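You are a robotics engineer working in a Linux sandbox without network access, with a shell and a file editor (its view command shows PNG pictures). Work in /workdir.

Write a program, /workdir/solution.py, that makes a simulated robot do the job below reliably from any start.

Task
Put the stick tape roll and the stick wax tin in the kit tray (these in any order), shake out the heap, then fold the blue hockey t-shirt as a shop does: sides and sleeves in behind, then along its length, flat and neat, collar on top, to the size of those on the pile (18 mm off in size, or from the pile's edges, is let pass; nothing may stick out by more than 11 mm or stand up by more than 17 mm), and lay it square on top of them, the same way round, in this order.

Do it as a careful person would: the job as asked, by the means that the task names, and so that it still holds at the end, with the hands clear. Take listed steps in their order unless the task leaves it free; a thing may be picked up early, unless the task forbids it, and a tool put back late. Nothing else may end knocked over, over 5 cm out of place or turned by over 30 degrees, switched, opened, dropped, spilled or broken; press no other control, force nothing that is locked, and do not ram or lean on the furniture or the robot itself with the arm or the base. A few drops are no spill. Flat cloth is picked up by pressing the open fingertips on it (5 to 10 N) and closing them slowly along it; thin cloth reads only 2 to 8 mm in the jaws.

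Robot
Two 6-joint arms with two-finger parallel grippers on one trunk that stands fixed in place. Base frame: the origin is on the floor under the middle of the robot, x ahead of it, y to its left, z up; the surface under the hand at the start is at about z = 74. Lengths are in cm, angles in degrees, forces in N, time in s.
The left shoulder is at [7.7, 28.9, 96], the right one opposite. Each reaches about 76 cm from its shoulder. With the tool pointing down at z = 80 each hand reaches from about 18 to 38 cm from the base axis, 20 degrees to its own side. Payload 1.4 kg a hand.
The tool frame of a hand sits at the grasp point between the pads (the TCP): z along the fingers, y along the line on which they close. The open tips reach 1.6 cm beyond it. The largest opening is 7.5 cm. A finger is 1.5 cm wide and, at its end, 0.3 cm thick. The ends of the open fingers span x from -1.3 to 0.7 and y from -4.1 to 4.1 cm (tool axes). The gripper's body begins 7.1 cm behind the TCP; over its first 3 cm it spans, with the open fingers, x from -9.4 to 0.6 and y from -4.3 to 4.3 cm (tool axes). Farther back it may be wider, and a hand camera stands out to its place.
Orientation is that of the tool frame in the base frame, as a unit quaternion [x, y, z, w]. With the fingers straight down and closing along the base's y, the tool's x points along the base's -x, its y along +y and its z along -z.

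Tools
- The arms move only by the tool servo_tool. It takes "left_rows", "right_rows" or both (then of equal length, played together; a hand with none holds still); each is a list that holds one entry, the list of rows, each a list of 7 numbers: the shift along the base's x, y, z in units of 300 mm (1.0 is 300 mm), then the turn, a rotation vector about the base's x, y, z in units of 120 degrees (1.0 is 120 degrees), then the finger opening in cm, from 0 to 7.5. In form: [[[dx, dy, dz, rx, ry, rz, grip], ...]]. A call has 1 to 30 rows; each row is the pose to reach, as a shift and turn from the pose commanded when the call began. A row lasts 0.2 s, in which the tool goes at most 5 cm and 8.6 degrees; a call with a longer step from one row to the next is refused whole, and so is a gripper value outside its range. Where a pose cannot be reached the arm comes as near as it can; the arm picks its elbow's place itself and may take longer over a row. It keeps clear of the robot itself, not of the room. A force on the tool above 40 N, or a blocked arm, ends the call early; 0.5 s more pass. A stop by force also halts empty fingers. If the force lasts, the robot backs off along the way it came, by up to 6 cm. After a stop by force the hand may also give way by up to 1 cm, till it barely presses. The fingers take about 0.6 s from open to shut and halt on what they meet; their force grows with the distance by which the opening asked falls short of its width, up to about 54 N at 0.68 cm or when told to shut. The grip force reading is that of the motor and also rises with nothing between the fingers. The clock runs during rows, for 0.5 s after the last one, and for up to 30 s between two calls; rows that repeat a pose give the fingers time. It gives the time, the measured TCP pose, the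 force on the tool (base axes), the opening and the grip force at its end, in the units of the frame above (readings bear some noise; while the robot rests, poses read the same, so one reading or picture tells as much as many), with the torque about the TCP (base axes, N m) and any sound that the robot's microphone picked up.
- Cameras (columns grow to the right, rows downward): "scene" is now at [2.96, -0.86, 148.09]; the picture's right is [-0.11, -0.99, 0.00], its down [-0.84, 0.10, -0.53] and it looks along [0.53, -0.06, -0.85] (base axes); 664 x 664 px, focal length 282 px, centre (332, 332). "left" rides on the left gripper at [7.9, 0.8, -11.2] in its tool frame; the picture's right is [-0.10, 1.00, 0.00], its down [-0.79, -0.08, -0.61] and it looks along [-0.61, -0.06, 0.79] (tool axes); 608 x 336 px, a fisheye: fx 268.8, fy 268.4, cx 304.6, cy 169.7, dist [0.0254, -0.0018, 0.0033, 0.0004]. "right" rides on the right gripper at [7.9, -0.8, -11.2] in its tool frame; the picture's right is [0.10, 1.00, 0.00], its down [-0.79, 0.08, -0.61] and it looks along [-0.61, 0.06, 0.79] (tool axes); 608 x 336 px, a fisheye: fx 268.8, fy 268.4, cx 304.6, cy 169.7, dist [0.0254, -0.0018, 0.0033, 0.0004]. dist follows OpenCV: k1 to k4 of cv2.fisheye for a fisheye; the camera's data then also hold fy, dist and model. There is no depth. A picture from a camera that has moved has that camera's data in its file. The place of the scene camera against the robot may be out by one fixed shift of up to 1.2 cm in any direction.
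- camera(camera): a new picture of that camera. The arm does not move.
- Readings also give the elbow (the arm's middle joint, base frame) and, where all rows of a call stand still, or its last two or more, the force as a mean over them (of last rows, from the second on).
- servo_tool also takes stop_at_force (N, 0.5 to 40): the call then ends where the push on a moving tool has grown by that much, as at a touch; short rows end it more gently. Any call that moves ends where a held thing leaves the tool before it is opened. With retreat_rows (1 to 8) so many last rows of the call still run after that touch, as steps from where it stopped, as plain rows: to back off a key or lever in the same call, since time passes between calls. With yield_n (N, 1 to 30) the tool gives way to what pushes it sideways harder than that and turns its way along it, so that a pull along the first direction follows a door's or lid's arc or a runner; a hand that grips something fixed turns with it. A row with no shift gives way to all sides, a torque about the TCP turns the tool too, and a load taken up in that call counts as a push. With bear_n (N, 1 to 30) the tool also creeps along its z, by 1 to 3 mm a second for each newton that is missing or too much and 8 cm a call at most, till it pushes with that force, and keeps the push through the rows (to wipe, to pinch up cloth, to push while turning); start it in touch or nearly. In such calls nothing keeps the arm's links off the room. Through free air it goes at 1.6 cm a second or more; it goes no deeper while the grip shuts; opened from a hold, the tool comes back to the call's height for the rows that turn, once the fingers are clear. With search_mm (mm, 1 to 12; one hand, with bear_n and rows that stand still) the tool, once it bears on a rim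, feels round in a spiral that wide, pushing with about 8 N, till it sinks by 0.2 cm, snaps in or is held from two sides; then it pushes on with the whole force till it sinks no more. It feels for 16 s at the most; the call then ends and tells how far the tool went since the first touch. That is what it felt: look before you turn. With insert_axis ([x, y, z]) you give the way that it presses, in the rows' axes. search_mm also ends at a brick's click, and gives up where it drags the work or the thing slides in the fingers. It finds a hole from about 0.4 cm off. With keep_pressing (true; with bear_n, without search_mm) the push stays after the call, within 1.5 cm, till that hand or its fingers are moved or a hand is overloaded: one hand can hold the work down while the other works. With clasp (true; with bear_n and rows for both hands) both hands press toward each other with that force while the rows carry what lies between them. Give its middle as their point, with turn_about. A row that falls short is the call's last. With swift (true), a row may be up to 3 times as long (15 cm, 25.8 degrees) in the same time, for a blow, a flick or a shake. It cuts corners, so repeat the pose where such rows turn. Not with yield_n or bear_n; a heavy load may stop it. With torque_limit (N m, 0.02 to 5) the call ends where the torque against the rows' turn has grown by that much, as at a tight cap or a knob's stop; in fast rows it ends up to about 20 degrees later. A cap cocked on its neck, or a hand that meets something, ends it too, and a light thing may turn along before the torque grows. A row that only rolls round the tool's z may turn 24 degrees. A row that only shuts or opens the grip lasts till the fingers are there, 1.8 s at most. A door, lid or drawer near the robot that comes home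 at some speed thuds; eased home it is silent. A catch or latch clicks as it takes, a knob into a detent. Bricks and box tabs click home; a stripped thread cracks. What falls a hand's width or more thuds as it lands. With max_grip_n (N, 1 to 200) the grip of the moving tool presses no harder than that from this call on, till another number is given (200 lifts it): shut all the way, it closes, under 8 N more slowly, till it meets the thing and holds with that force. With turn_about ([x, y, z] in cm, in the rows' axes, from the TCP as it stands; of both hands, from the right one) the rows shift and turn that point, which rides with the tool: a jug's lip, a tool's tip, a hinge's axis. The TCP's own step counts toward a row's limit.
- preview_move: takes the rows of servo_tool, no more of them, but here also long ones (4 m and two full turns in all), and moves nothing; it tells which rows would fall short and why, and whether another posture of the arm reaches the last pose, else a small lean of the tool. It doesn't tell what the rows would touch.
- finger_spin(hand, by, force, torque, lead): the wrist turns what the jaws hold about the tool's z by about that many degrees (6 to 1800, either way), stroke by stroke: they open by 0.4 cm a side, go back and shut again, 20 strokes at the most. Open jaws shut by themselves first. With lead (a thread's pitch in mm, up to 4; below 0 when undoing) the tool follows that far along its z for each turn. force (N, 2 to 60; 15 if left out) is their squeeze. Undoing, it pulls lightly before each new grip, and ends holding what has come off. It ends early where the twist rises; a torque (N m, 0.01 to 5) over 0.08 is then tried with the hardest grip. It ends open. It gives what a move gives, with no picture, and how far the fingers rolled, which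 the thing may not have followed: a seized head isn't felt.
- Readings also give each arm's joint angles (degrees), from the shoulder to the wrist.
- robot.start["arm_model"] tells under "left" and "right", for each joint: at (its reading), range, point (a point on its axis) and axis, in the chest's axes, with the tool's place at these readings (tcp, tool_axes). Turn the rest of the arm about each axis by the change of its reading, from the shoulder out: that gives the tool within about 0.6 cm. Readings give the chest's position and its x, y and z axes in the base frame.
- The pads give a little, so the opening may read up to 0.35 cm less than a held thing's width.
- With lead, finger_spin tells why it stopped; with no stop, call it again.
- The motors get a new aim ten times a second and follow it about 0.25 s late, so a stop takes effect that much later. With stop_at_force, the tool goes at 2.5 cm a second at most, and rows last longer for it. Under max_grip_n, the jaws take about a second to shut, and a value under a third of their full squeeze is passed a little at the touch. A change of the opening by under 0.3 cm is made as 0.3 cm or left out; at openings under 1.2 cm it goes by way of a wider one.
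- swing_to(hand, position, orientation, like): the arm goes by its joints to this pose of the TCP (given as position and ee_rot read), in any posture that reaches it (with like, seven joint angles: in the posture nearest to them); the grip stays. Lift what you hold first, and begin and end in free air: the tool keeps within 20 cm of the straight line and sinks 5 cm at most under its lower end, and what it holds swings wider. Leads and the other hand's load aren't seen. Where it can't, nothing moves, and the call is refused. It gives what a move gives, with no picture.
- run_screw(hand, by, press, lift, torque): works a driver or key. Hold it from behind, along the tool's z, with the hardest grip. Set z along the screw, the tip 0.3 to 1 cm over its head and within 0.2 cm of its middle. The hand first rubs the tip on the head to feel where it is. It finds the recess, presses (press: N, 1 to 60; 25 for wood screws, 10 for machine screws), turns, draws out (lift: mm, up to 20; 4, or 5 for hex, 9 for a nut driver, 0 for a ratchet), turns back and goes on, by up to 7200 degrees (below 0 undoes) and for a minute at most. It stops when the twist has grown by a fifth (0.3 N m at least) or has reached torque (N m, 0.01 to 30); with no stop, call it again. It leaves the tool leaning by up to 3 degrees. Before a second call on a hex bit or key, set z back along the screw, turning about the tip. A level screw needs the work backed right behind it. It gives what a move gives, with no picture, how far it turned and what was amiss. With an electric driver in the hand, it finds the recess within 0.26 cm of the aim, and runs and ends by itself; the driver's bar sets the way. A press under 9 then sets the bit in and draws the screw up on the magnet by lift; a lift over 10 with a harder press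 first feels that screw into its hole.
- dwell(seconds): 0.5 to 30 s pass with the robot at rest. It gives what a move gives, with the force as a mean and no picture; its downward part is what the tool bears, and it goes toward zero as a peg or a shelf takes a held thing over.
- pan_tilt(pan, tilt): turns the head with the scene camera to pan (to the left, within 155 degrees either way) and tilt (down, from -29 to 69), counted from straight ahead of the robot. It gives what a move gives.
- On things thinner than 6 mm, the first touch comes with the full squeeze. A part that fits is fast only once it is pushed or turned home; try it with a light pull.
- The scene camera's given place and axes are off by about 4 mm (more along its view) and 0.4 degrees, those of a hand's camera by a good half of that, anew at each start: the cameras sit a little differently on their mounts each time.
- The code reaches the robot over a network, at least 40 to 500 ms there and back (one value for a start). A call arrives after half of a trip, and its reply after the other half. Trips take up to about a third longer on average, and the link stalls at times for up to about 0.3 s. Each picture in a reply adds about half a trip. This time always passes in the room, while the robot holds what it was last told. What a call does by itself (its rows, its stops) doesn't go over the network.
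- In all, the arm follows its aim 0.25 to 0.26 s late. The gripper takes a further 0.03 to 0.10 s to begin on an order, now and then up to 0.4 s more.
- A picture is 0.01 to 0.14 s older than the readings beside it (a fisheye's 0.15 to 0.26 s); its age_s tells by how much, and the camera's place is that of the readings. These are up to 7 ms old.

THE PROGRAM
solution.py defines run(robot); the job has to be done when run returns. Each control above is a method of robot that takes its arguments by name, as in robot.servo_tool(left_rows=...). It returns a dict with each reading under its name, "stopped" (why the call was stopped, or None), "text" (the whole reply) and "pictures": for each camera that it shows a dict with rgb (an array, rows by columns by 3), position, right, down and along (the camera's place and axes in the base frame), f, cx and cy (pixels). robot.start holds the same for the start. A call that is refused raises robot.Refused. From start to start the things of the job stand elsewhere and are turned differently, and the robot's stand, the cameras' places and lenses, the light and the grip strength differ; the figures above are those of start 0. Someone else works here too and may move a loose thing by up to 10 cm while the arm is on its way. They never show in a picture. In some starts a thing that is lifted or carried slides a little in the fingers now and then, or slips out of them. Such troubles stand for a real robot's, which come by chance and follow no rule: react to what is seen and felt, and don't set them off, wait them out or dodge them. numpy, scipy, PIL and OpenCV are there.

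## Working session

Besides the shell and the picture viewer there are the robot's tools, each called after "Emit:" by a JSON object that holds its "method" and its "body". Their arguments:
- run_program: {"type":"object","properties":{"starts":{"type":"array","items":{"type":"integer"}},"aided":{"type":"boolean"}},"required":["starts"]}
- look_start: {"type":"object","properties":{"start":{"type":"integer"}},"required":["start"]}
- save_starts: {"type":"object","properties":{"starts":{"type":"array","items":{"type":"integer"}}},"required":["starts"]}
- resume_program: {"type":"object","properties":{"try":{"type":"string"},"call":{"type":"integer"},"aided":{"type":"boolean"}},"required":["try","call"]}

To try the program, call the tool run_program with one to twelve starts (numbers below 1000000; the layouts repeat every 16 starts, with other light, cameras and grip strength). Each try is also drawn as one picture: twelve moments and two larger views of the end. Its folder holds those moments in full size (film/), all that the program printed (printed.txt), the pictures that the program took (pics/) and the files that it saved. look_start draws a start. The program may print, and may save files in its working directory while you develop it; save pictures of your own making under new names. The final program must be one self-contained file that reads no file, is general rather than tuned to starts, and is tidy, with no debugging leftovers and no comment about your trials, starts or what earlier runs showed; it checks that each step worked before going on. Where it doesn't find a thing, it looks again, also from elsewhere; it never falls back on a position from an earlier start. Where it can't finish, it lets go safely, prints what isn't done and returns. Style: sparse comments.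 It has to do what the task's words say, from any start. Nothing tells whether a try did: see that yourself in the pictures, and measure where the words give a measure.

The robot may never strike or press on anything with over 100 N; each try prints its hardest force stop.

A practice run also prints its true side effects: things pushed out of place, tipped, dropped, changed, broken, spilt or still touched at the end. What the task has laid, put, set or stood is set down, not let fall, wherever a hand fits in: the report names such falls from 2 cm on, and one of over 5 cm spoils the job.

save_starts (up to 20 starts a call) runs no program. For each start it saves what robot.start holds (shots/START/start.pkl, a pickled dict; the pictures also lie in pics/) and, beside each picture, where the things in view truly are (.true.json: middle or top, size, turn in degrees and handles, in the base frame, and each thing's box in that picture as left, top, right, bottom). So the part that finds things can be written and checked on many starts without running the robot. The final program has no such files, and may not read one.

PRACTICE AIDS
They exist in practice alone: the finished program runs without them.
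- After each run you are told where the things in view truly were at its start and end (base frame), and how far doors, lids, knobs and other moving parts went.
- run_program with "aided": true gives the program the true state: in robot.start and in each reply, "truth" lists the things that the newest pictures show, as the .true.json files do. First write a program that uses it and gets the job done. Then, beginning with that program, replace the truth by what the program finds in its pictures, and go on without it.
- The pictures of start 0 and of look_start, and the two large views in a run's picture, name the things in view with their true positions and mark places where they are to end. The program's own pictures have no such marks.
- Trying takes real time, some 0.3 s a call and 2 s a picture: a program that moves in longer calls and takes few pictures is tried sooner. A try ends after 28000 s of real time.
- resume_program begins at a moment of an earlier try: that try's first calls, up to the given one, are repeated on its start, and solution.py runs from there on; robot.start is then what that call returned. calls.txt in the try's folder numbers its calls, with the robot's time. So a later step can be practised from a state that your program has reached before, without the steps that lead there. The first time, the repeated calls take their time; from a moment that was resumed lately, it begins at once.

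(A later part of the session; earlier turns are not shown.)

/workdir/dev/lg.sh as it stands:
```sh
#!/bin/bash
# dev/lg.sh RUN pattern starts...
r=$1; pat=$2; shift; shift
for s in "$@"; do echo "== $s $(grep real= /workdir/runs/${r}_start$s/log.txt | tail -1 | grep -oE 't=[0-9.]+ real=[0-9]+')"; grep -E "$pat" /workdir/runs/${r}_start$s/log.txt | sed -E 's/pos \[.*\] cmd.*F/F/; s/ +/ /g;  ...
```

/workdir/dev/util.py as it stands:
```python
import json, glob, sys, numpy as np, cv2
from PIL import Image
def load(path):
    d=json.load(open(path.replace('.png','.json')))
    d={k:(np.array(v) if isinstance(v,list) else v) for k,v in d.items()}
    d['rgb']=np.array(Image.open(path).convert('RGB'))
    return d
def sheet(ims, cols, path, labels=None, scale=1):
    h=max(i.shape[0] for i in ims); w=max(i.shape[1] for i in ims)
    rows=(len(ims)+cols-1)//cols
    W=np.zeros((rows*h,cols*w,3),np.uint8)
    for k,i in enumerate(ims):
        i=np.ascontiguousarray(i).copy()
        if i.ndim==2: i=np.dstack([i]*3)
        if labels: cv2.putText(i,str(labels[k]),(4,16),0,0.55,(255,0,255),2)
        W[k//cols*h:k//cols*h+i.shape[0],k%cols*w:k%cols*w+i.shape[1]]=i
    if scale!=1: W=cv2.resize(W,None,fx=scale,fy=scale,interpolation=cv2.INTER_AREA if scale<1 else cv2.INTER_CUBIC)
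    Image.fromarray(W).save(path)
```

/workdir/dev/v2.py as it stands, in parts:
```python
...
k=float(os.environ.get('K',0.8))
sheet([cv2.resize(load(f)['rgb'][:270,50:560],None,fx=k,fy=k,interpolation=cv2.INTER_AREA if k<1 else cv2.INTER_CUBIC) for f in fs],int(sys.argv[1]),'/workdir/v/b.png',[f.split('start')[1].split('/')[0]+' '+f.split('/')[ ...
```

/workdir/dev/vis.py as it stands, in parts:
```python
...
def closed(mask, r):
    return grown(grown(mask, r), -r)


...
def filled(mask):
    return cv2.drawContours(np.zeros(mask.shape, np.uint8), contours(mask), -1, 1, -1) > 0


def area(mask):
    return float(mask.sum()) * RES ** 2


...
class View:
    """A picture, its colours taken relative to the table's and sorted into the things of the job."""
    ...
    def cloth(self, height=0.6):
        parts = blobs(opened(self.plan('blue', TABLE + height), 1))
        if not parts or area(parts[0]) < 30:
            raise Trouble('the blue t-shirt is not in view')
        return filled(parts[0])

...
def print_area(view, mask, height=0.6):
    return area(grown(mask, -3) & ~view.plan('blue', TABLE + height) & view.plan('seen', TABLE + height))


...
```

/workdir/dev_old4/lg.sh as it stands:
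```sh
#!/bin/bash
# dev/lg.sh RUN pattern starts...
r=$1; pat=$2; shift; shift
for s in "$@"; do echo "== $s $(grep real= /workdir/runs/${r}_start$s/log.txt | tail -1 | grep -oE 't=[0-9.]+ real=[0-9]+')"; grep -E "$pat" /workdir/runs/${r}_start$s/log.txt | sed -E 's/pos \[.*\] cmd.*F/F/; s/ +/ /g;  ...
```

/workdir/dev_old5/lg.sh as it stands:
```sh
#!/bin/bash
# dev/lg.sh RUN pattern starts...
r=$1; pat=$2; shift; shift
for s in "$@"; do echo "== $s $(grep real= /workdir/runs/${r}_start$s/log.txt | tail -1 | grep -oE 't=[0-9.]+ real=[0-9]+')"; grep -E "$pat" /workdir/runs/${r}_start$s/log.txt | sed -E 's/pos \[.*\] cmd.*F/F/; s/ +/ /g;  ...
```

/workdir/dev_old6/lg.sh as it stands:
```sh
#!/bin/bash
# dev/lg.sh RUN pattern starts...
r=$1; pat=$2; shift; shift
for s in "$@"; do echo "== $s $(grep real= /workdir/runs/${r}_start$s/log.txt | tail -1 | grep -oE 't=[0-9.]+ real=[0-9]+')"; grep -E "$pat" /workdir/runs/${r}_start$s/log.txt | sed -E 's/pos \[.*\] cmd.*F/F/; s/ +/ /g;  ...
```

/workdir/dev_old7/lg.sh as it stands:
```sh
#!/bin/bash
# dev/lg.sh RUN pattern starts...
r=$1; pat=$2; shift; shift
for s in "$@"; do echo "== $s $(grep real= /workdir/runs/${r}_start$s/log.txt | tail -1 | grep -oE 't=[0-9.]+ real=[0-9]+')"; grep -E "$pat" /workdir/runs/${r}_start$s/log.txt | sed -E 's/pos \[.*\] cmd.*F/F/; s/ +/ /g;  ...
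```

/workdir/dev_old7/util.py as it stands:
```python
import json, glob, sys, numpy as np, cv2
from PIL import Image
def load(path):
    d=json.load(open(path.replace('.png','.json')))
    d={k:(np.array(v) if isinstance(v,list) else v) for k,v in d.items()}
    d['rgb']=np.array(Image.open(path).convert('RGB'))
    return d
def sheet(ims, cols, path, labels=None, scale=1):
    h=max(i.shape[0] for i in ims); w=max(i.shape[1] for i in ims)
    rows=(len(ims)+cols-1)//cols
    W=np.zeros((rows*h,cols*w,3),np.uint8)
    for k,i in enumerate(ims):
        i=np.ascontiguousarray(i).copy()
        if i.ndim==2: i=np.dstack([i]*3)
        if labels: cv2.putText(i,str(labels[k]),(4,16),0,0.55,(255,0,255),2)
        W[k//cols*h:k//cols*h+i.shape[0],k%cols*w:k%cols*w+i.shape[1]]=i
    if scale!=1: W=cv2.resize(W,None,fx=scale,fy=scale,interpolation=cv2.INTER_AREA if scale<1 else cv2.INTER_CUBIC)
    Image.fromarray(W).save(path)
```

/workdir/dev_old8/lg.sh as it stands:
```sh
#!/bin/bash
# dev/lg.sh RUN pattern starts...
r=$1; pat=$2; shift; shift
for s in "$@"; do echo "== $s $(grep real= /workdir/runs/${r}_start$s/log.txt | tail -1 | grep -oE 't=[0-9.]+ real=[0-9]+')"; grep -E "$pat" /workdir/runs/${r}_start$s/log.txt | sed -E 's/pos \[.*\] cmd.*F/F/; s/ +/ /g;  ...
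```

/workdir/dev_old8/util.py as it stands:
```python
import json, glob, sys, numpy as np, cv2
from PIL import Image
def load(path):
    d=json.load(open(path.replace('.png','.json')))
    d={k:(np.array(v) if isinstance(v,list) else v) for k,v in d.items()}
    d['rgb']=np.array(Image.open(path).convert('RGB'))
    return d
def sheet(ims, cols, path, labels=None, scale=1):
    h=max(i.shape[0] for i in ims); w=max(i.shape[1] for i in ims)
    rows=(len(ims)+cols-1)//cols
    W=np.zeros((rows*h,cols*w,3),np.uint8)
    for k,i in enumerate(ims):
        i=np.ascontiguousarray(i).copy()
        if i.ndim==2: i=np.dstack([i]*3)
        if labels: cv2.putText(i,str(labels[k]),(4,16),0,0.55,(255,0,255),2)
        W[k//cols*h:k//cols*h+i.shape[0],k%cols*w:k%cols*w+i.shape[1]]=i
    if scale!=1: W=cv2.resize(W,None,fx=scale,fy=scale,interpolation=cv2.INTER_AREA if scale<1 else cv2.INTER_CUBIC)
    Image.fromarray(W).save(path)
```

```bash
cd /workdir; ls runs/028_start34/tags | head -60; grep -nE 'MARK|TROUBLE|FIT|OBLONG|HEM|sights|pull|PTS|flap|place|closed|MISS' runs/028_start34/log.txt | cut -c1-230 | head -70
```

```text
0055_look_scene.json
0055_look_scene.png
0079_look_scene.json
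0079_look_scene.png
0121_drawn_scene.json
0121_drawn_scene.png
0126_held_scene.json
0126_held_scene.png
0132_look_scene.json
0132_look_scene.png
0169_held_scene.json
0169_held_scene.png
0177_look_scene.json
0177_look_scene.png
0191_look_scene.json
0191_look_scene.png
0217_ahead_scene.json
0217_ahead_scene.png
0224_down_scene.json
0224_down_scene.png
0231_look_scene.json
0231_look_scene.png
0262_streak_scene.json
0262_streak_scene.png
0295_streak_scene.json
0295_streak_scene.png
0322_taut_scene.json
0322_taut_scene.png
0328_across_scene.json
0328_across_scene.png
0334_change_scene.json
0334_change_scene.png
0358_streak_scene.json
0358_streak_scene.png
0382_taut_scene.json
0382_taut_scene.png
0387_across_scene.json
0387_across_scene.png
0394_change_scene.json
0394_change_scene.png
0419_streak_scene.json
0419_streak_scene.png
0449_taut_scene.json
0449_taut_scene.png
0455_across_scene.json
0455_across_scene.png
0460_look_scene.json
0460_look_scene.png
0463_look_scene.json
0463_look_scene.png
0466_look_scene.json
0466_look_scene.png
0469_look_scene.json
0469_look_scene.png
19:  PTS look t=55 hR(22.8,-36.6,74.2) hL(22.8,-0.1,74.2) sL(61.4,9.1,74.3) sR(61.5,-45.7,74.3) nk(71.2,-18.3,74.2) top 74.7
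20:FIT 0 [ 22.1 -19.1] 0.0 0.24
22:MARK fold_first_side 52
23:place [24.1 -1. ] -6.0 ('left', 'right') 35.84 without the tray 22.76
31:  PTS look t=79 hR(22.8,-36.6,74.2) hL(22.8,-0.1,74.2) sL(61.4,9.1,74.3) sR(61.5,-45.7,74.3) nk(71.2,-18.3,74.2) top 74.7
32:OBLONG [ 22.2 -18.9] -0.18 47.25 print 1.31 
35:FIT 1 [ 22.1 -18.9] 0.0 0.23 [17.90000000000002, 24.250000000000025]
36:FIT 0 [ 22.1 -19.1] 0.0 0.24
38:MARK fold_first_side 68
39:place [21.6  0.5] 2.0 ('right', 'left') 22.76 without the tray 22.76
49:closed   t=95.4 real=290 right tip [24.4 -1.2 74.3] cmd [24.4 -1.2 74.3] F [0.3, -0.5, 7.1] w 0.2 gf 52.8 
55:MISS0    t=106.8 real=439 left tip [60.8  8.1 75.4] cmd [60.8  8.1 75.3] F [-4.7, 1.8, 5.8] w 0.0 gf 30.9 
64:closed   t=118.2 real=590 left tip [60.5  7.3 75.1] cmd [60.5  7.4 75.1] F [-4.3, 0.2, 8.8] w 0.2 gf 53.1 
65:  PTS drawn t=121 hR(22.7,-16.3,74.2) hL(23.9,16.5,77.5) sL(60.3,25.2,83.2) sR(61.8,-24.4,74.2) nk(69.8,3.7,74.2) top 85.1
66:  flap right held 2.79 15.26 aim 9.0 flap 5.1 wide -0.34 hem 3.2 tip [24.5  6.6 76.2] floor 0.17 pitch -7.39
67:  flap left held 37.99 23.17 aim 9.0 flap 12.5 wide 0.17 hem 3.2 tip [60.9  0.6 78.1] floor 1.02 pitch 35.76
68:  flap right held 2.79 15.26 aim 9.0 flap 4.15 wide 0.61 hem 3.5 tip [24.8  7.7 76.6] floor 0.17 pitch -7.39
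69:  flap left held 37.99 23.17 aim 9.0 flap 13.6 wide -0.93 hem 3.5 tip [61.3  0.1 77.1] floor 1.02 pitch 35.76
70:  PTS held t=126 hR(22.6,-16.9,74.2) hL(24.7,7.4,75.0) sL(62.3,2.0,75.8) sR(61.8,-24.3,74.2) nk(69.8,3.7,74.2) top 76.9
71:  PTS look t=133 hR(22.6,-16.9,74.2) hL(23.4,5.3,76.3) sL(63.0,1.3,75.5) sR(61.8,-24.3,74.2) nk(69.8,3.7,74.2) top 77.4
72:OBLONG [21.2 -2.8] -1.9 46.41 print 0.12 
75:FIT 1 [21.1  0.8] 2.0 0.28 [8.900000000000011, 10.400000000000013]
76:MARK fold_second_side 107
84:closed   t=146.7 real=989 left tip [ 24.3 -16.8  74.9] cmd [ 24.2 -16.8  74.9] F [-1.7, 4.1, 7.1] w 0.3 gf 52.8 
90:MISS0    t=156.6 real=1196 right tip [ 60.7 -22.9  74.5] cmd [ 60.7 -22.9  74.5] F [2.3, 0.5, 9.0] w 0.0 gf 41.0 
96:closed   t=164.3 real=1342 right tip [ 60.  -22.7  74.3] cmd [ 59.9 -22.7  74.3] F [0.1, -0.8, 9.0] w 0.29 gf 52.8 
97:place 2 [21.1  0.8] [21.1  0.8]
98:  flap left held 2.17 15.41 aim 9.4 flap 3.5 wide 1.01 hem 3.05 tip [25.1 -6.  76.7] floor 0.71 pitch -7.78
99:  flap right held 37.46 23.42 aim 8.2 flap 12.75 wide 0.97 hem 3.05 tip [58.9  6.4 76.1] floor 0.25 pitch 39.7
100:  flap left held 2.17 15.41 aim 9.4 flap 4.7 wide -0.19 hem 2.0 tip [24.2 -3.9 76.4] floor 0.71 pitch -7.78
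101:  flap right held 37.46 23.42 aim 8.2 flap 13.0 wide 0.72 hem 2.0 tip [58.5  8.5 76.5] floor 0.25 pitch 39.7
102:  PTS held t=170 hR(23.0,-2.9,76.6) hL(23.8,3.9,76.6) sL(62.9,5.7,75.7) sR(61.0,8.6,76.4) nk(69.7,6.9,74.2) top 77.8
103:  PTS look t=177 hR(23.2,0.6,76.0) hL(24.0,3.9,76.6) sL(63.6,6.2,75.6) sR(61.5,11.4,76.4) nk(70.0,7.0,74.2) top 77.2
104:OBLONG [22.2  0.4] 8.34 46.65 print 0.25 
107:MARK fold_strip 138
108:pull 12 (2, np.float64(0.06))
111:  PTS look t=191 hR(15.3,1.5,67.8) hL(14.6,3.4,69.3) sL(51.1,1.5,75.7) sR(49.8,7.0,76.4) nk(57.8,1.6,74.2) top 77.2
112:OBLONG [22.   1.5] 0.42 34.52 print 0.0 
115:MARK fold_strip 145
116:pull 0 (12, np.float64(0.36))
125:closed   t=203.4 real=1760 left tip [55.5 10.7 74.8] cmd [55.5 10.7 74.8] F [-5.7, 1.7, 7.7] w 0.3 gf 37.7 
134:closed   t=215.5 real=1989 right tip [54.9 -6.  74.7] cmd [54.9 -6.  74.7] F [0.9, 0.3, 10.7] w 0.21 gf 53.4 
135:  PTS ahead t=217 hR(21.4,1.4,75.2) hL(21.6,2.5,76.1) sL(61.2,1.4,76.4) sR(59.3,6.8,77.0) nk(67.9,2.5,76.8) top 82.2
136:HEM draw 12 [19.9  1.5] 0.42 span 8.36 337.94
137:HEM [23.9  0.5] 1.55
138:  sights left 7.75 -0.1 [11.4  8.4]
139:  sights right 10.3 -1.1 [11.  -8.9]
140:  sights left 9.8 -0.1 [10.8  8.9]
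141:  sights right 7.6 -0.4 [ 7.8 -8.4]
142:  PTS down t=224 hR(21.4,1.4,75.3) hL(21.6,2.7,76.0) sL(31.0,-0.2,75.9) sR(35.8,2.4,74.5) nk(30.6,2.0,78.5) top 80.6
143:  PTS look t=231 hR(21.4,1.4,75.2) hL(21.7,2.7,76.0) sL(31.0,-0.2,75.9) sR(35.8,2.4,74.5) nk(24.0,2.1,75.7) top 77.5
144:OBLONG [29.3  1.5] 196.97 10.12 print 0.0 
147:FIT 1 [45.1 -9.5] 168.05 5.13 [1.5000000000000053, None]
148:FIT 0 [ 31.3 -24.1] 90.25 8.6
149:MARK shake_out 176
155:closed   t=249.5 real=2450 left tip [43.3  8.4 75.3] cmd [43.3  8.2 75.8] F [-1.1, -0.5, 1.0] w 0.62 gf 10.2 
156:  PTS streak t=262 hR(34.0,2.2,74.2) hL(45.0,15.7,74.1) sL(30.0,25.7,76.6) sR(33.9,4.7,76.3) nk(28.4,30.7,74.2) top 89.9
165:closed   t=280.0 real=2860 right tip [34.7  5.4 74.8] cmd [34.6  5.3 75.1] F [-0.3, 0.5, 2.0] w 0.34 gf 52.7 
166:  PTS streak t=295 hR(33.6,-28.4,97.3) hL(34.6,-14.2,74.2) sL(39.2,10.7,74.6) sR(36.2,-28.3,96.9) nk(33.3,-14.7,75.2) top 99.2
174:closed   t=309.0 real=3240 left tip [40.8  7.8 74.5] cmd [40.8  7.8 74.5] F [0.6, -1.7, 9.0] w 0.33 gf 53.2 
177:  PTS taut t=322 hR(48.0,-27.1,116.0) hL(52.6,-5.2,95.4) sL(49.9,22.1,116.4) sR(50.2,-27.0,117.6) nk(49.6,-1.0,109.0) top 120.7
178:  PTS across t=328 hR(27.6,-27.4,78.0) hL(51.7,-5.0,75.2) sL(28.1,23.2,77.7) sR(30.2,-27.4,77.5) nk(35.7,-0.7,74.2) top 79.8
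181:  PTS change t=334 hR(28.8,-28.0,74.2) hL(52.0,-3.0,75.1) sL(28.5,23.6,77.5) sR(27.2,-24.0,74.6) nk(36.0,1.7,74.2) top 79.0
188:closed   t=343.6 real=3736 right tip [50.6 -2.  74.5] cmd [50.6 -2.  74.5] F [0.9, 1.9, 7.5] w 0.21 gf 45.8 
189:  PTS streak t=358 hR(32.6,-8.8,75.0) hL(37.8,-27.9,97.7) sL(31.7,-1.2,74.6) sR(46.3,12.6,74.2) nk(25.9,9.2,75.4) top 97.8
199:closed   t=370.9 real=4066 left tip [45.5  9.2 74.2] cmd [45.6  9.2 74.2] F [-1.9, 1.9, 7.4] w 0.25 gf 53.4 
201:  PTS taut t=382 hR(44.2,-2.5,110.3) hL(50.5,-28.8,120.0) sL(40.2,-12.4,86.0) sR(52.8,25.5,119.4) nk(49.4,13.3,93.7) top 120.0
202:  PTS across t=388 hR(28.1,-2.4,74.2) hL(31.6,-29.3,79.1) sL(56.5,-12.8,74.1) sR(32.0,26.6,78.0) nk(46.9,14.1,74.2) top 79.3
205:  PTS change t=394 hR(26.8,1.5,74.2) hL(30.4,-23.9,78.9) sL(54.5,-9.1,74.1) sR(28.0,30.5,75.9) nk(45.8,18.1,74.2) top 79.1
212:closed   t=405.3 real=4443 left tip [ 54.2 -10.   75.6] cmd [54.1 -9.9 75.5] F [-4.4, 3.5, 5.5] w 0.29 gf 48.6 
```

```bash
cd /workdir; T=runs/028_start34/tags; RES=0.14 BOX="(10,76,-22,26)" python3 dev/show.py 4 $T/0132_look_scene.png $T/0169_held_scene.png $T/0177_look_scene.png $T/0191_look_scene.png $T/0217_ahead_scene.png $T/0224_down_scene.png $T/0231_look_scene.png
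```

```text
(no output)
```

View /workdir/v/a.png

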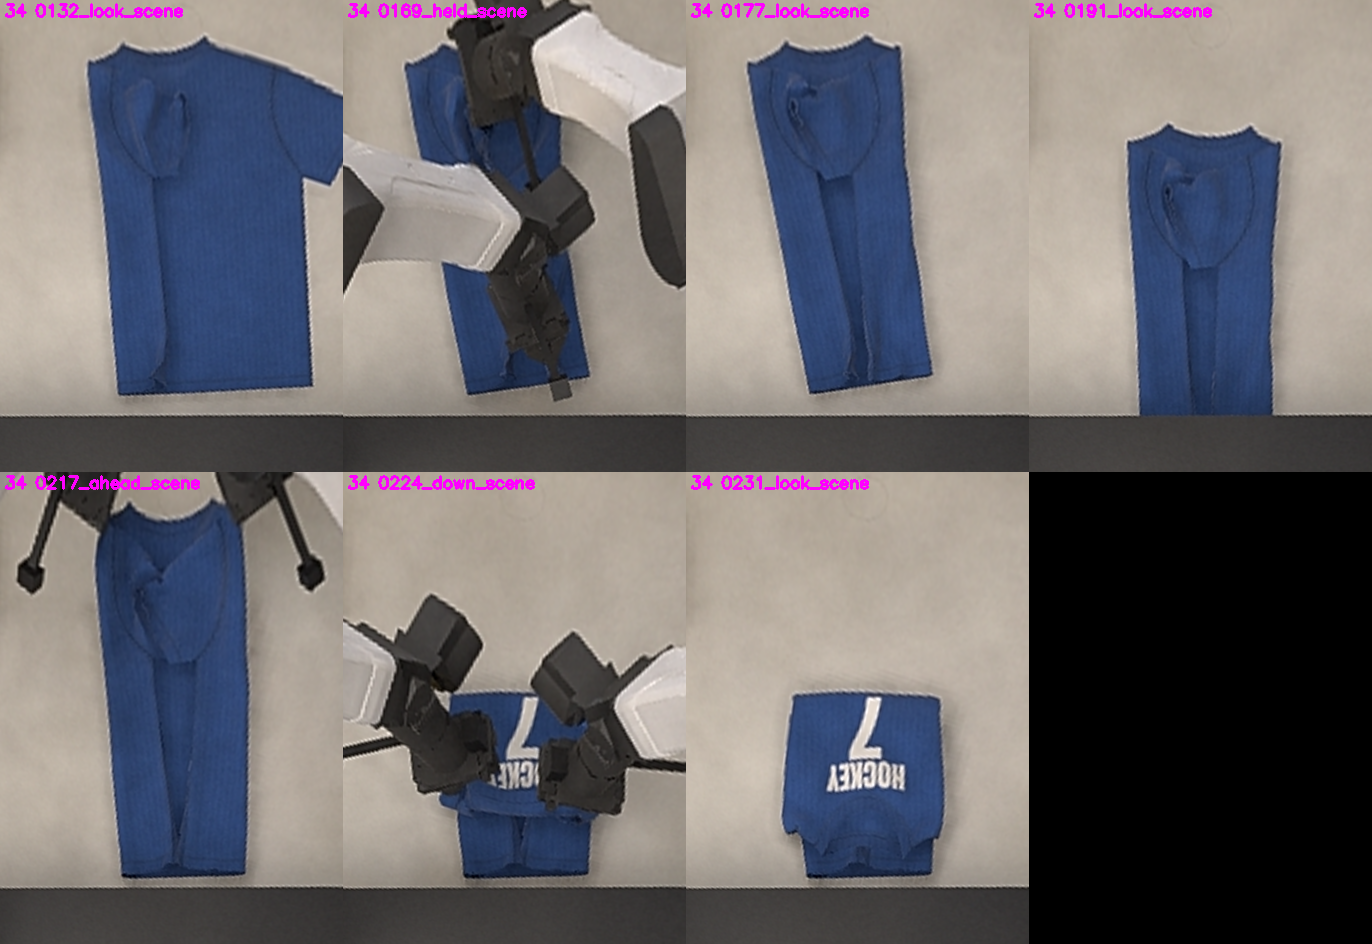

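```bash
cd /workdir; cat dev/all.py; cat /tmp/s3.py; cat > /tmp/p1.py <<'E'
import sys
sys.path.insert(0,'/workdir/dev')
exec(open('/workdir/dev/all.py').read())
from common import *
E
sed -n 1,84p dev/common.py; cat dev/show.py
```

```text
import os,sys
sys.path.insert(0,'/workdir/dev')
from util import *
__name__='lib'
for _f in os.environ.get('MODS','lib vis dbg').split():
    exec(compile(open(f'/workdir/dev/{_f}.py').read(),_f+'.py','exec'))
def hand_pose(pic,side):
    """tool pose from the camera's"""
    s=1 if side=='left' else -1
    C=np.array([[-0.10*s,1,0],[-0.79,-0.08*s,-0.61],[-0.61,-0.06*s,0.79]]).T
    U,_,V=np.linalg.svd(C); C=U@V
    R=np.stack([pic['right'],pic['down'],pic['along']],1)@C.T
    return pic['position']-R@np.array([7.9,0.8*s,-11.2]),R
def truth0(i):
    return {t['name']:t for t in json.load(open(f'/workdir/shots/{i%16}/pics/000_scene.true.json'))['things']}
def plan_view(pic, z=TABLE, box=(10, 100, -105, 55), res=0.2):
    xs = np.arange(box[1], box[0], -res); ys = np.arange(box[3], box[2], -res)
    P = np.stack(np.broadcast_arrays(xs[:, None], ys[None, :], np.float64(z)), -1)
    V=View.__new__(View); V.pic=pic
    uv = V.pixel(P).astype(np.float32)
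    return cv2.remap(pic['rgb'], uv[..., 0], uv[..., 1], cv2.INTER_CUBIC)
np.set_printoptions(precision=1,suppress=True,linewidth=180)
PARK={h:(xyz(base_of(h)+28*dirv(80*s),96),tool(80*s)) for h,s in SIDE.items()}
def parked(i): return load(sorted(glob.glob(f'/workdir/runs/00[45]_start{i%16}/pics/*scene.png'))[-1])
import sys,re,os
os.environ['MODS']='lib vis things moves fold heap tow dbg main'
exec(open('/workdir/dev/all.py').read())
from util import *
OPT={}
log=lambda *a: print('   ',*[round(x,2) if isinstance(x,float) else x for x in a])
class A: pass
for f in sys.argv[1:]:
    pic=load(f); view=View(pic); A.edge,A.end=find_table(view); A.pile=find_pile(view); A.tray=None
    print(f); r=open_step(A,view,view.cloth(0.4),[]); print('   ->',r and r[0].__name__)

import os
START = int(os.getcwd().split('start')[-1].split('_')[0])
NAMES = ['hemR', 'hemL', 'slvL', 'slvR', 'neck']


def corners(A):
    sh = shirt_truth(A)
    return np.array(sh['own_corners'] + [sh['neck']])


def held(A, tag=''):
    V = A.scene()
    sh = shirt_truth(A)
    pts = corners(A)
    for h in SIDE:
        if A.grip[h] == 0:
            d = np.linalg.norm(pts - A.pos(h), axis=1)
            log('  HELD', tag, h, 'w', A.width(h), NAMES[d.argmin()], d.min().round(1))
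    log('  PTS', tag, pts.round(0).astype(int).tolist(), 'open', sh['lies_open'], 'top', sh['top_z'])
    return V


def grab(A, spots, opening=4.0, z=TABLE):
    spec = {}
    for h, (p, f) in spots.items():
        pp = pinch_pose(h, p, f, slack=90) or (99, radial(h, p), 40)
        log('grab', h, p, f, pp)
        spec[h] = (p, tool(pp[1], pp[2]))
    pinch(A, spec, opening=opening, z=z)


def radial(h, p):
    return heading(np.asarray(p)[:2] - base_of(h))


def stretch(A, x, yc, z, start, most, dz=0):
    pts = {h: np.array([x, yc + s * start / 2, z - s * dz / 2]) for h, s in SIDE.items()}
    glide(A, {h: ([xyz(0.5 * (tip_of(A, h) + p), 0.25 * tip_of(A, h)[2] + 0.75 * p[2]), p], radial(h, p)) for h, p in pts.items()})
    shake(A, SIDE)
    for h in SIDE: state(A, h, 'slack')
    glide(A, {h: ([np.array([x, yc + s * most / 2, z - s * dz / 2])], None) for h, s in SIDE.items()}, step=1.0, stop_at_force=9)
    for h in SIDE: state(A, h, 'taut')
    L = np.linalg.norm(tip_of(A, 'left') - tip_of(A, 'right'))
    log('TAUT', L, A.last['stopped'])
    return tip_of(A, 'left')[1] - tip_of(A, 'right')[1] - 2.0


PSI = {2: 17, 4: 17, 11: 0, 12: 24, 9: 2, 7: -18, 1: 27, 15: 12, 3: 5}
PILE = {1: (45.4, -72.9), 2: (44.4, -66.2), 3: (50.2, -67.1), 4: (43.6, -63.6), 11: (40.8, -61), 12: (48.1, -62.2), 15: (38.1, -81.1)}


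class Frame:
    def __init__(self, origin, yaw):
        self.o, self.yaw, self.u, self.v = np.array(origin, float), yaw, dirv(yaw), dirv(yaw + 90)

    def __call__(self, a, b, z=None):
        p = self.o + a * self.u + b * self.v
        return p if z is None else xyz(p, z)

    def local(self, p):
        d = np.asarray(p)[..., :2] - self.o
        return np.stack([d @ self.u, d @ self.v], -1)


def blue_points(A, V, z=TABLE + 0.6):
    return GRID[filled(blobs(V.plan('blue', z))[0])] + A.off


def oblong(pts, yaw):
    """Frame at the middle of the near end, length, and widths along it."""
    for _ in range(3):
        F = Frame(pts.mean(0), yaw)
        a, b = F.local(pts).T
        lo, hi = np.percentile(a, [1, 99])
        at = lo + (hi - lo) * np.linspace(0.12, 0.88, 9)
        sides = np.array([[b[np.abs(a - t) < 0.6].min(), b[np.abs(a - t) < 0.6].max()] for t in at])
        slope, mid = np.polyfit(at, sides.mean(1), 1)
        yaw += math.degrees(math.atan(slope))
    w = sides[:, 1] - sides[:, 0]
    ends = np.array([[a[np.abs(b - mid - t) < 0.6].min(), a[np.abs(b - mid - t) < 0.6].max()] for t in np.linspace(-0.35, 0.35, 7) * w.min()])
    lo, hi = np.median(ends, 0)
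    log('  oblong', F(lo, mid), round(yaw, 1), 'L', round(hi - lo, 1), 'w', w.round(1))
    return Frame(F(lo, mid), yaw), hi - lo, w
import sys
exec(open('/workdir/dev/all.py').read())
from util import *
import os
cols=int(sys.argv[1]); ims=[];labs=[]
box=eval(os.environ.get('BOX','(15,85,-65,15)')); res=float(os.environ.get('RES',0.25)); skip=int(os.environ.get('SKIP',1)); only=os.environ.get('ONLY','')
w=int((box[3]-box[2])/res)
for d in sys.argv[2:]:
    fs=[f for f in sorted(glob.glob(d+'/pics/*.png')) if '/000_' not in f and only in f.split('/')[-1]][skip:] if os.path.isdir(d) else [d]
    if 'PICK' in os.environ: fs=[fs[i] for i in eval(os.environ['PICK']) if -len(fs)<=i<len(fs)]
    for f in fs:
        p=load(f)
        if 'scene' in f and 'RAW' in os.environ:
            x0,y0,x1,y1=eval(os.environ['RAW']); im=cv2.resize(p['rgb'][y0:y1,x0:x1],(w,w*(y1-y0)//(x1-x0)),interpolation=cv2.INTER_CUBIC)
        else:
            im=plan_view(p,z=float(os.environ.get('Z',74.3)),box=box,res=res) if 'scene' in f else cv2.resize(p['rgb'],(w,w*336//608),interpolation=cv2.INTER_AREA)
        ims.append(im); labs.append(f.split('start')[-1].split('/')[0]+' '+f.split('/')[-1][:-4])
    while os.path.isdir(d) and len(ims)%cols and 'FLOW' not in os.environ: ims.append(np.zeros((2,2,3),np.uint8)); labs.append('')
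sheet(ims,cols,'/workdir/v/a.png',labs)
```

```bash
cd /workdir; cat > /tmp/p1.py <<'E'
import sys,re,os
os.environ['MODS']='lib vis things moves fold heap tow dbg main'
exec(open('/workdir/dev/all.py').read())
from util import *
ims=[]
for f in sys.argv[1:]:
    pic=load(f); view=View(pic); m=view.cloth(0.4)
    print(f, area(m), print_area(view,m,1.2), [round(print_area(view,filled(closed(m,r)),1.2),1) for r in (4,6,8,10)])
    ims.append(np.repeat((m*255).astype(np.uint8)[120:340,120:340,None],3,2))
cv2.imwrite('/workdir/v/b.png',np.hstack(ims))
E
python3 /tmp/p1.py runs/028_start34/tags/0231_look_scene.png $(ls runs/028_start*/tags/*packet_scene.png)
```

```text
runs/028_start34/tags/0231_look_scene.png 457.4375 0.0 [53.6, 63.3, 63.8, 64.1]
runs/028_start32/tags/0511_packet_scene.png 531.125 57.875 [57.9, 57.9, 57.9, 57.9]
runs/028_start36/tags/0278_packet_scene.png 514.75 65.875 [65.9, 65.9, 65.9, 65.9]
runs/028_start40/tags/0547_packet_scene.png 546.3125 59.375 [59.4, 59.4, 59.4, 59.4]
runs/028_start44/tags/0362_packet_scene.png 521.75 62.1875 [62.2, 62.2, 62.2, 62.2]
runs/028_start71/tags/0367_packet_scene.png 507.5 60.6875 [60.7, 60.7, 60.7, 60.7]
```

```bash
cd /workdir; W=200 dev/lg.sh 028 'TOW|TRIM|END|PACKET|back |PTS (tow|end|tug)' 71 36 44 32 40 | cut -c1-200
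```

```text
== 71 t=559.7 real=5413
PACKET [48.1 2.5] 197.02 [23.7 21. ] print 59.44 pile [ 57.7 -62.5] -21.06 
back 0 [0, 12, 30, 62, 108, 171, 249, 343, 452, 576]
 PTS tow t=400 hR(73.0,-24.8,74.7) hL(78.5,-28.9,75.0) sL(68.8,-34.5,76.3) sR(68.4,-35.6,75.0) nk(77.5,-28.2,74.9) top 81.8
TOW 32 guess [ 5.7 28.3] 79.22 seen [ 3.6 28.6] 69.53 cover 0.84
 PTS tow t=403 hR(77.3,-42.7,74.7) hL(80.9,-48.7,75.0) sL(70.3,-50.2,77.1) sR(69.6,-51.2,76.1) nk(80.2,-47.7,74.9) top 82.2
TOW 15 guess [ 7.7 11.7] 61.51 seen [ 9.3 13.3] 46.01 cover 0.8
 PTS tow t=405 hR(78.0,-54.0,75.1) hL(78.8,-61.2,75.0) sL(69.9,-60.1,80.0) sR(68.7,-60.1,79.3) nk(78.3,-60.6,75.2) top 81.7
TOW 7 guess [7.9 2.7] 41.92 seen [11.4 4.1] 42.42 cover 0.66
 PTS tow t=409 hR(69.5,-63.7,78.9) hL(65.5,-70.1,79.1) sL(58.6,-62.1,80.1) sR(57.8,-61.3,79.2) nk(65.5,-69.6,79.3) top 83.0
TOW 0 guess [ 0.4 -0.6] -3.5 seen [ 2.9 -1.2] -8.5 cover 0.81
TRIM [-2. -0.6] seen [ 1.4 -2.1] -6.44 cover 0.72
PACKET AT [ 55.7 -63.6] -28.27 0.85
 PTS end t=416 hR(67.3,-63.9,78.8) hL(63.4,-70.4,79.1) sL(56.3,-62.4,80.0) sR(55.5,-61.6,79.1) nk(63.3,-69.9,79.3) top 81.9
END [-1.4 -1.7] -8.81 error 3.81 tug 2.88 [-10.2 -7.5] [ 1.5 -1.6]
 PTS tug t=440 hR(66.9,-64.0,78.8) hL(62.7,-70.8,79.1) sL(55.6,-63.0,79.7) sR(55.1,-61.9,79.1) nk(61.5,-71.2,79.3) top 82.1
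PACKET AT [ 55.2 -64.1] -26.52 0.78
 PTS end t=447 hR(66.9,-64.0,78.8) hL(62.7,-70.8,79.1) sL(55.6,-63.0,79.7) sR(55.1,-61.9,79.1) nk(61.5,-71.2,79.3) top 81.9
END [-1.8 -2.3] -7.06 error 4.02 tug 3.27 [-10.2 -7.5] [ 1.2 -1.1]
 PTS tug t=463 hR(66.7,-64.0,78.8) hL(62.5,-71.2,79.1) sL(55.1,-63.9,79.8) sR(54.9,-62.1,79.1) nk(59.8,-72.6,79.2) top 82.2
PACKET AT [ 54.8 -63.9] -27.15 0.76
 PTS end t=470 hR(66.7,-64.0,78.8) hL(62.5,-71.2,79.1) sL(55.1,-63.8,79.8) sR(54.9,-62.1,79.1) nk(59.8,-72.6,79.2) top 82.0
END [-2.2 -2.3] -7.69 error 4.18 tug 3.32 [-10.2 -7.5] [ 1.3 -1.3]
 PTS tug t=486 hR(66.7,-64.6,78.9) hL(62.3,-72.1,79.2) sL(54.5,-65.1,80.0) sR(54.9,-62.8,79.1) nk(58.8,-74.0,78.4) top 83.3
PACKET AT [ 54.7 -64.8] -25.71 0.73
 PTS end t=492 hR(66.7,-64.6,78.9) hL(62.3,-72.1,79.2) sL(54.5,-65.2,80.0) sR(54.9,-62.8,79.1) nk(58.9,-74.0,78.4) top 82.1
END [-2. -3.2] -6.25 error 4.69 tug 4.08 [-10.2 -7.5] [ 0.9 -0.7]
 PTS tug t=542 hR(66.3,-64.9,78.8) hL(61.1,-74.0,78.9) sL(52.3,-67.7,79.8) sR(54.4,-63.3,79.1) nk(54.7,-76.1,74.7) top 81.8
== 36 t=342.9 real=3046
PACKET [48. 0.7] 175.32 [23.7 21.6] print 63.94 pile [ 42.7 -63.3] 15.95 
back 0 [0, 13, 28, 53, 88, 135, 194, 265, 349, 446]
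 PTS tow t=310 hR(54.3,-23.3,74.9) hL(61.3,-26.2,75.7) sL(51.0,-30.4,75.4) sR(55.9,-33.0,75.4) nk(58.8,-25.4,74.9) top 81.6
TOW 32 guess [21. 23.9] 46.07 seen [18.8 24.2] 51.57 cover 0.76
 PTS tow t=314 hR(57.6,-41.9,74.9) hL(62.0,-48.1,75.6) sL(51.2,-46.6,75.9) sR(54.6,-50.9,77.0) nk(60.4,-46.1,75.0) top 84.4
TOW 15 guess [12.6 8.7] 23.78 seen [12.9 9.5] 23.28 cover 0.62
 PTS tow t=316 hR(55.8,-50.5,75.9) hL(58.9,-56.6,76.1) sL(48.8,-53.5,79.7) sR(51.2,-58.5,79.5) nk(56.6,-55.5,75.7) top 84.1
TOW 7 guess [6.8 3. ] 11.36 seen [7.5 3.8] 12.61 cover 0.68
 PTS tow t=318 hR(51.9,-57.3,79.1) hL(53.7,-64.3,79.9) sL(43.9,-59.5,79.6) sR(45.1,-64.9,79.5) nk(52.8,-62.7,79.4) top 83.4
TOW 0 guess [ 0.5 -0.6] -3.5 seen [-1.6 0.4] 1.62 cover 0.76
PACKET AT [ 42. -62.8] 17.17 0.81
 PTS end t=325 hR(51.9,-57.3,79.1) hL(53.7,-64.3,79.9) sL(43.9,-59.5,79.6) sR(45.1,-64.9,79.5) nk(52.8,-62.7,79.4) top 81.7
END [-0.5 0.7] -0.38 error 0.81 tug 0.68 [-10.1 7.8] [-0.1 -0.2]
== 44 t=437.1 real=3651
PACKET [49.6 -0.3] 175.4 [24.4 21.6] print 60.31 pile [ 48.8 -63.6] 22.68 
back 0 [0, 15, 33, 61, 100, 150, 213, 289, 377, 479]
 PTS tow t=395 hR(58.2,-20.7,74.9) hL(62.4,-22.5,75.3) sL(55.0,-30.3,75.9) sR(56.1,-33.6,75.0) nk(59.5,-22.5,75.0) top 81.1
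TOW 32 guess [21.7 23.2] 44.16 seen [21.3 23.8] 47.72 cover 0.79
 PTS tow t=398 hR(62.0,-39.3,75.0) hL(64.5,-43.2,75.4) sL(54.8,-45.7,77.2) sR(54.4,-48.5,78.2) nk(62.2,-41.9,74.9) top 83.3
TOW 15 guess [13.2 8.6] 18.9 seen [12.7 8.8] 19.71 cover 0.7
 PTS tow t=401 hR(60.8,-47.2,74.9) hL(62.2,-51.3,75.2) sL(52.7,-51.8,80.3) sR(51.5,-54.7,79.0) nk(59.1,-50.5,75.4) top 82.3
TOW 7 guess [6.9 3. ] 10.22 seen [8.3 4.5] 11.03 cover 0.67
 PTS tow t=404 hR(57.7,-55.1,79.0) hL(59.1,-59.8,79.3) sL(48.1,-59.2,80.2) sR(46.4,-61.8,79.0) nk(56.6,-58.8,78.7) top 81.9
TOW 0 guess [ 0.5 -0.7] -3.5 seen [1.4 0.6] -2.38 cover 0.79
TRIM [-0.5 -1.4] seen [0.3 0.4] -5.06 cover 0.83
TRIM [ 0.7 -1.1] seen [-0.3 -0.1] -2.56 cover 0.81
PACKET AT [ 48.4 -63.8] 23.78 0.85
 PTS end t=416 hR(56.8,-56.1,79.1) hL(58.3,-60.6,79.3) sL(47.2,-60.4,80.2) sR(45.6,-63.1,79.0) nk(55.8,-59.7,78.7) top 81.5
END [-0.4 -0.1] -0.5 error 0.5 tug 0.35 [-10.5 -2.6] [ 0.1 -0.1]
== 32 t=559.3 real=5479
PACKET [52.4 -1.1] 199.79 [23.6 22.2] print 56.69 pile [ 48.6 -53.5] -5.96 
back 0 [0, 17, 44, 87, 145, 219, 309, 414, 536, 673]
 PTS tow t=535 hR(51.5,-17.3,75.4) hL(62.0,-19.1,74.7) sL(57.1,-22.3,74.7) sR(58.9,-26.0,74.5) nk(60.3,-16.1,74.9) top 81.7
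TOW 32 guess [11. 27.9] 84.1 seen [ 8.8 26.5] 93.16 cover 0.76
== 40 t=609.2 real=5694
PACKET [51.2 -6.9] 188.36 [23.6 23.1] print 58.0 pile [ 61.6 -57.2] -22.56 
back 0 [0, 7, 19, 46, 88, 145, 218, 306, 410, 529]
```

```bash
cd /workdir; grep -HE '^END' runs/02[3-7]_start*/log.txt | cut -c1-150; grep -HE '^PACKET \[' runs/02[3-8]_start*/log.txt | cut -c1-170
```

```text
runs/023_start1/log.txt:END [3.4 0.8] -4.88 0.57
runs/023_start12/log.txt:END [-0.  -0.5] -0.94 0.82
runs/023_start15/log.txt:END [ 3.8 -1.8] -8.88 0.66
runs/023_start2/log.txt:END [0.3 0.2] -0.31 0.78
runs/023_start3/log.txt:END [-0.2  0.9] -4.88 0.76
runs/023_start4/log.txt:END [0.8 0. ] 1.94 0.78
runs/023_start1/log.txt:PACKET [48.8 -4.2] 184.54 [22.6 21.1] print 62.0 pile [ 45.9 -72.3] 26.57 
runs/023_start12/log.txt:PACKET [48.5 -1.1] 188.02 [24.5 20.5] print 60.19 pile [ 47.2 -62.4] 21.93 
runs/023_start15/log.txt:PACKET [42.3  0.1] 181.59 [23.2 22.5] print 55.94 pile [ 36.6 -80.7] 10.89 
runs/023_start2/log.txt:PACKET [45.5 -0.4] 172.35 [23.8 22.5] print 63.88 pile [ 43.6 -65.3] 17.5 
runs/023_start3/log.txt:PACKET [49.8  1.3] 187.04 [24.  20.2] print 61.81 pile [ 49.  -68.2] 2.96 
runs/023_start4/log.txt:PACKET [49.9  1.5] 189.45 [23.6 19. ] print 59.5 pile [ 42.3 -61.7] 15.95 
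runs/024_start1/log.txt:PACKET [48.9 -3.2] 182.02 [23.2 21.5] print 63.44 pile [ 46.  -72.4] 26.19 
runs/024_start15/log.txt:PACKET [44.   0.7] 175.3 [23.1 21.9] print 58.69 pile [ 36.7 -80.7] 10.28 
runs/028_start32/log.txt:PACKET [52.4 -1.1] 199.79 [23.6 22.2] print 56.69 pile [ 48.6 -53.5] -5.96 
runs/028_start36/log.txt:PACKET [48.   0.7] 175.32 [23.7 21.6] print 63.94 pile [ 42.7 -63.3] 15.95 
runs/028_start40/log.txt:PACKET [51.2 -6.9] 188.36 [23.6 23.1] print 58.0 pile [ 61.6 -57.2] -22.56 
runs/028_start44/log.txt:PACKET [49.6 -0.3] 175.4 [24.4 21.6] print 60.31 pile [ 48.8 -63.6] 22.68 
runs/028_start71/log.txt:PACKET [48.1  2.5] 197.02 [23.7 21. ] print 59.44 pile [ 57.7 -62.5] -21.06 
```

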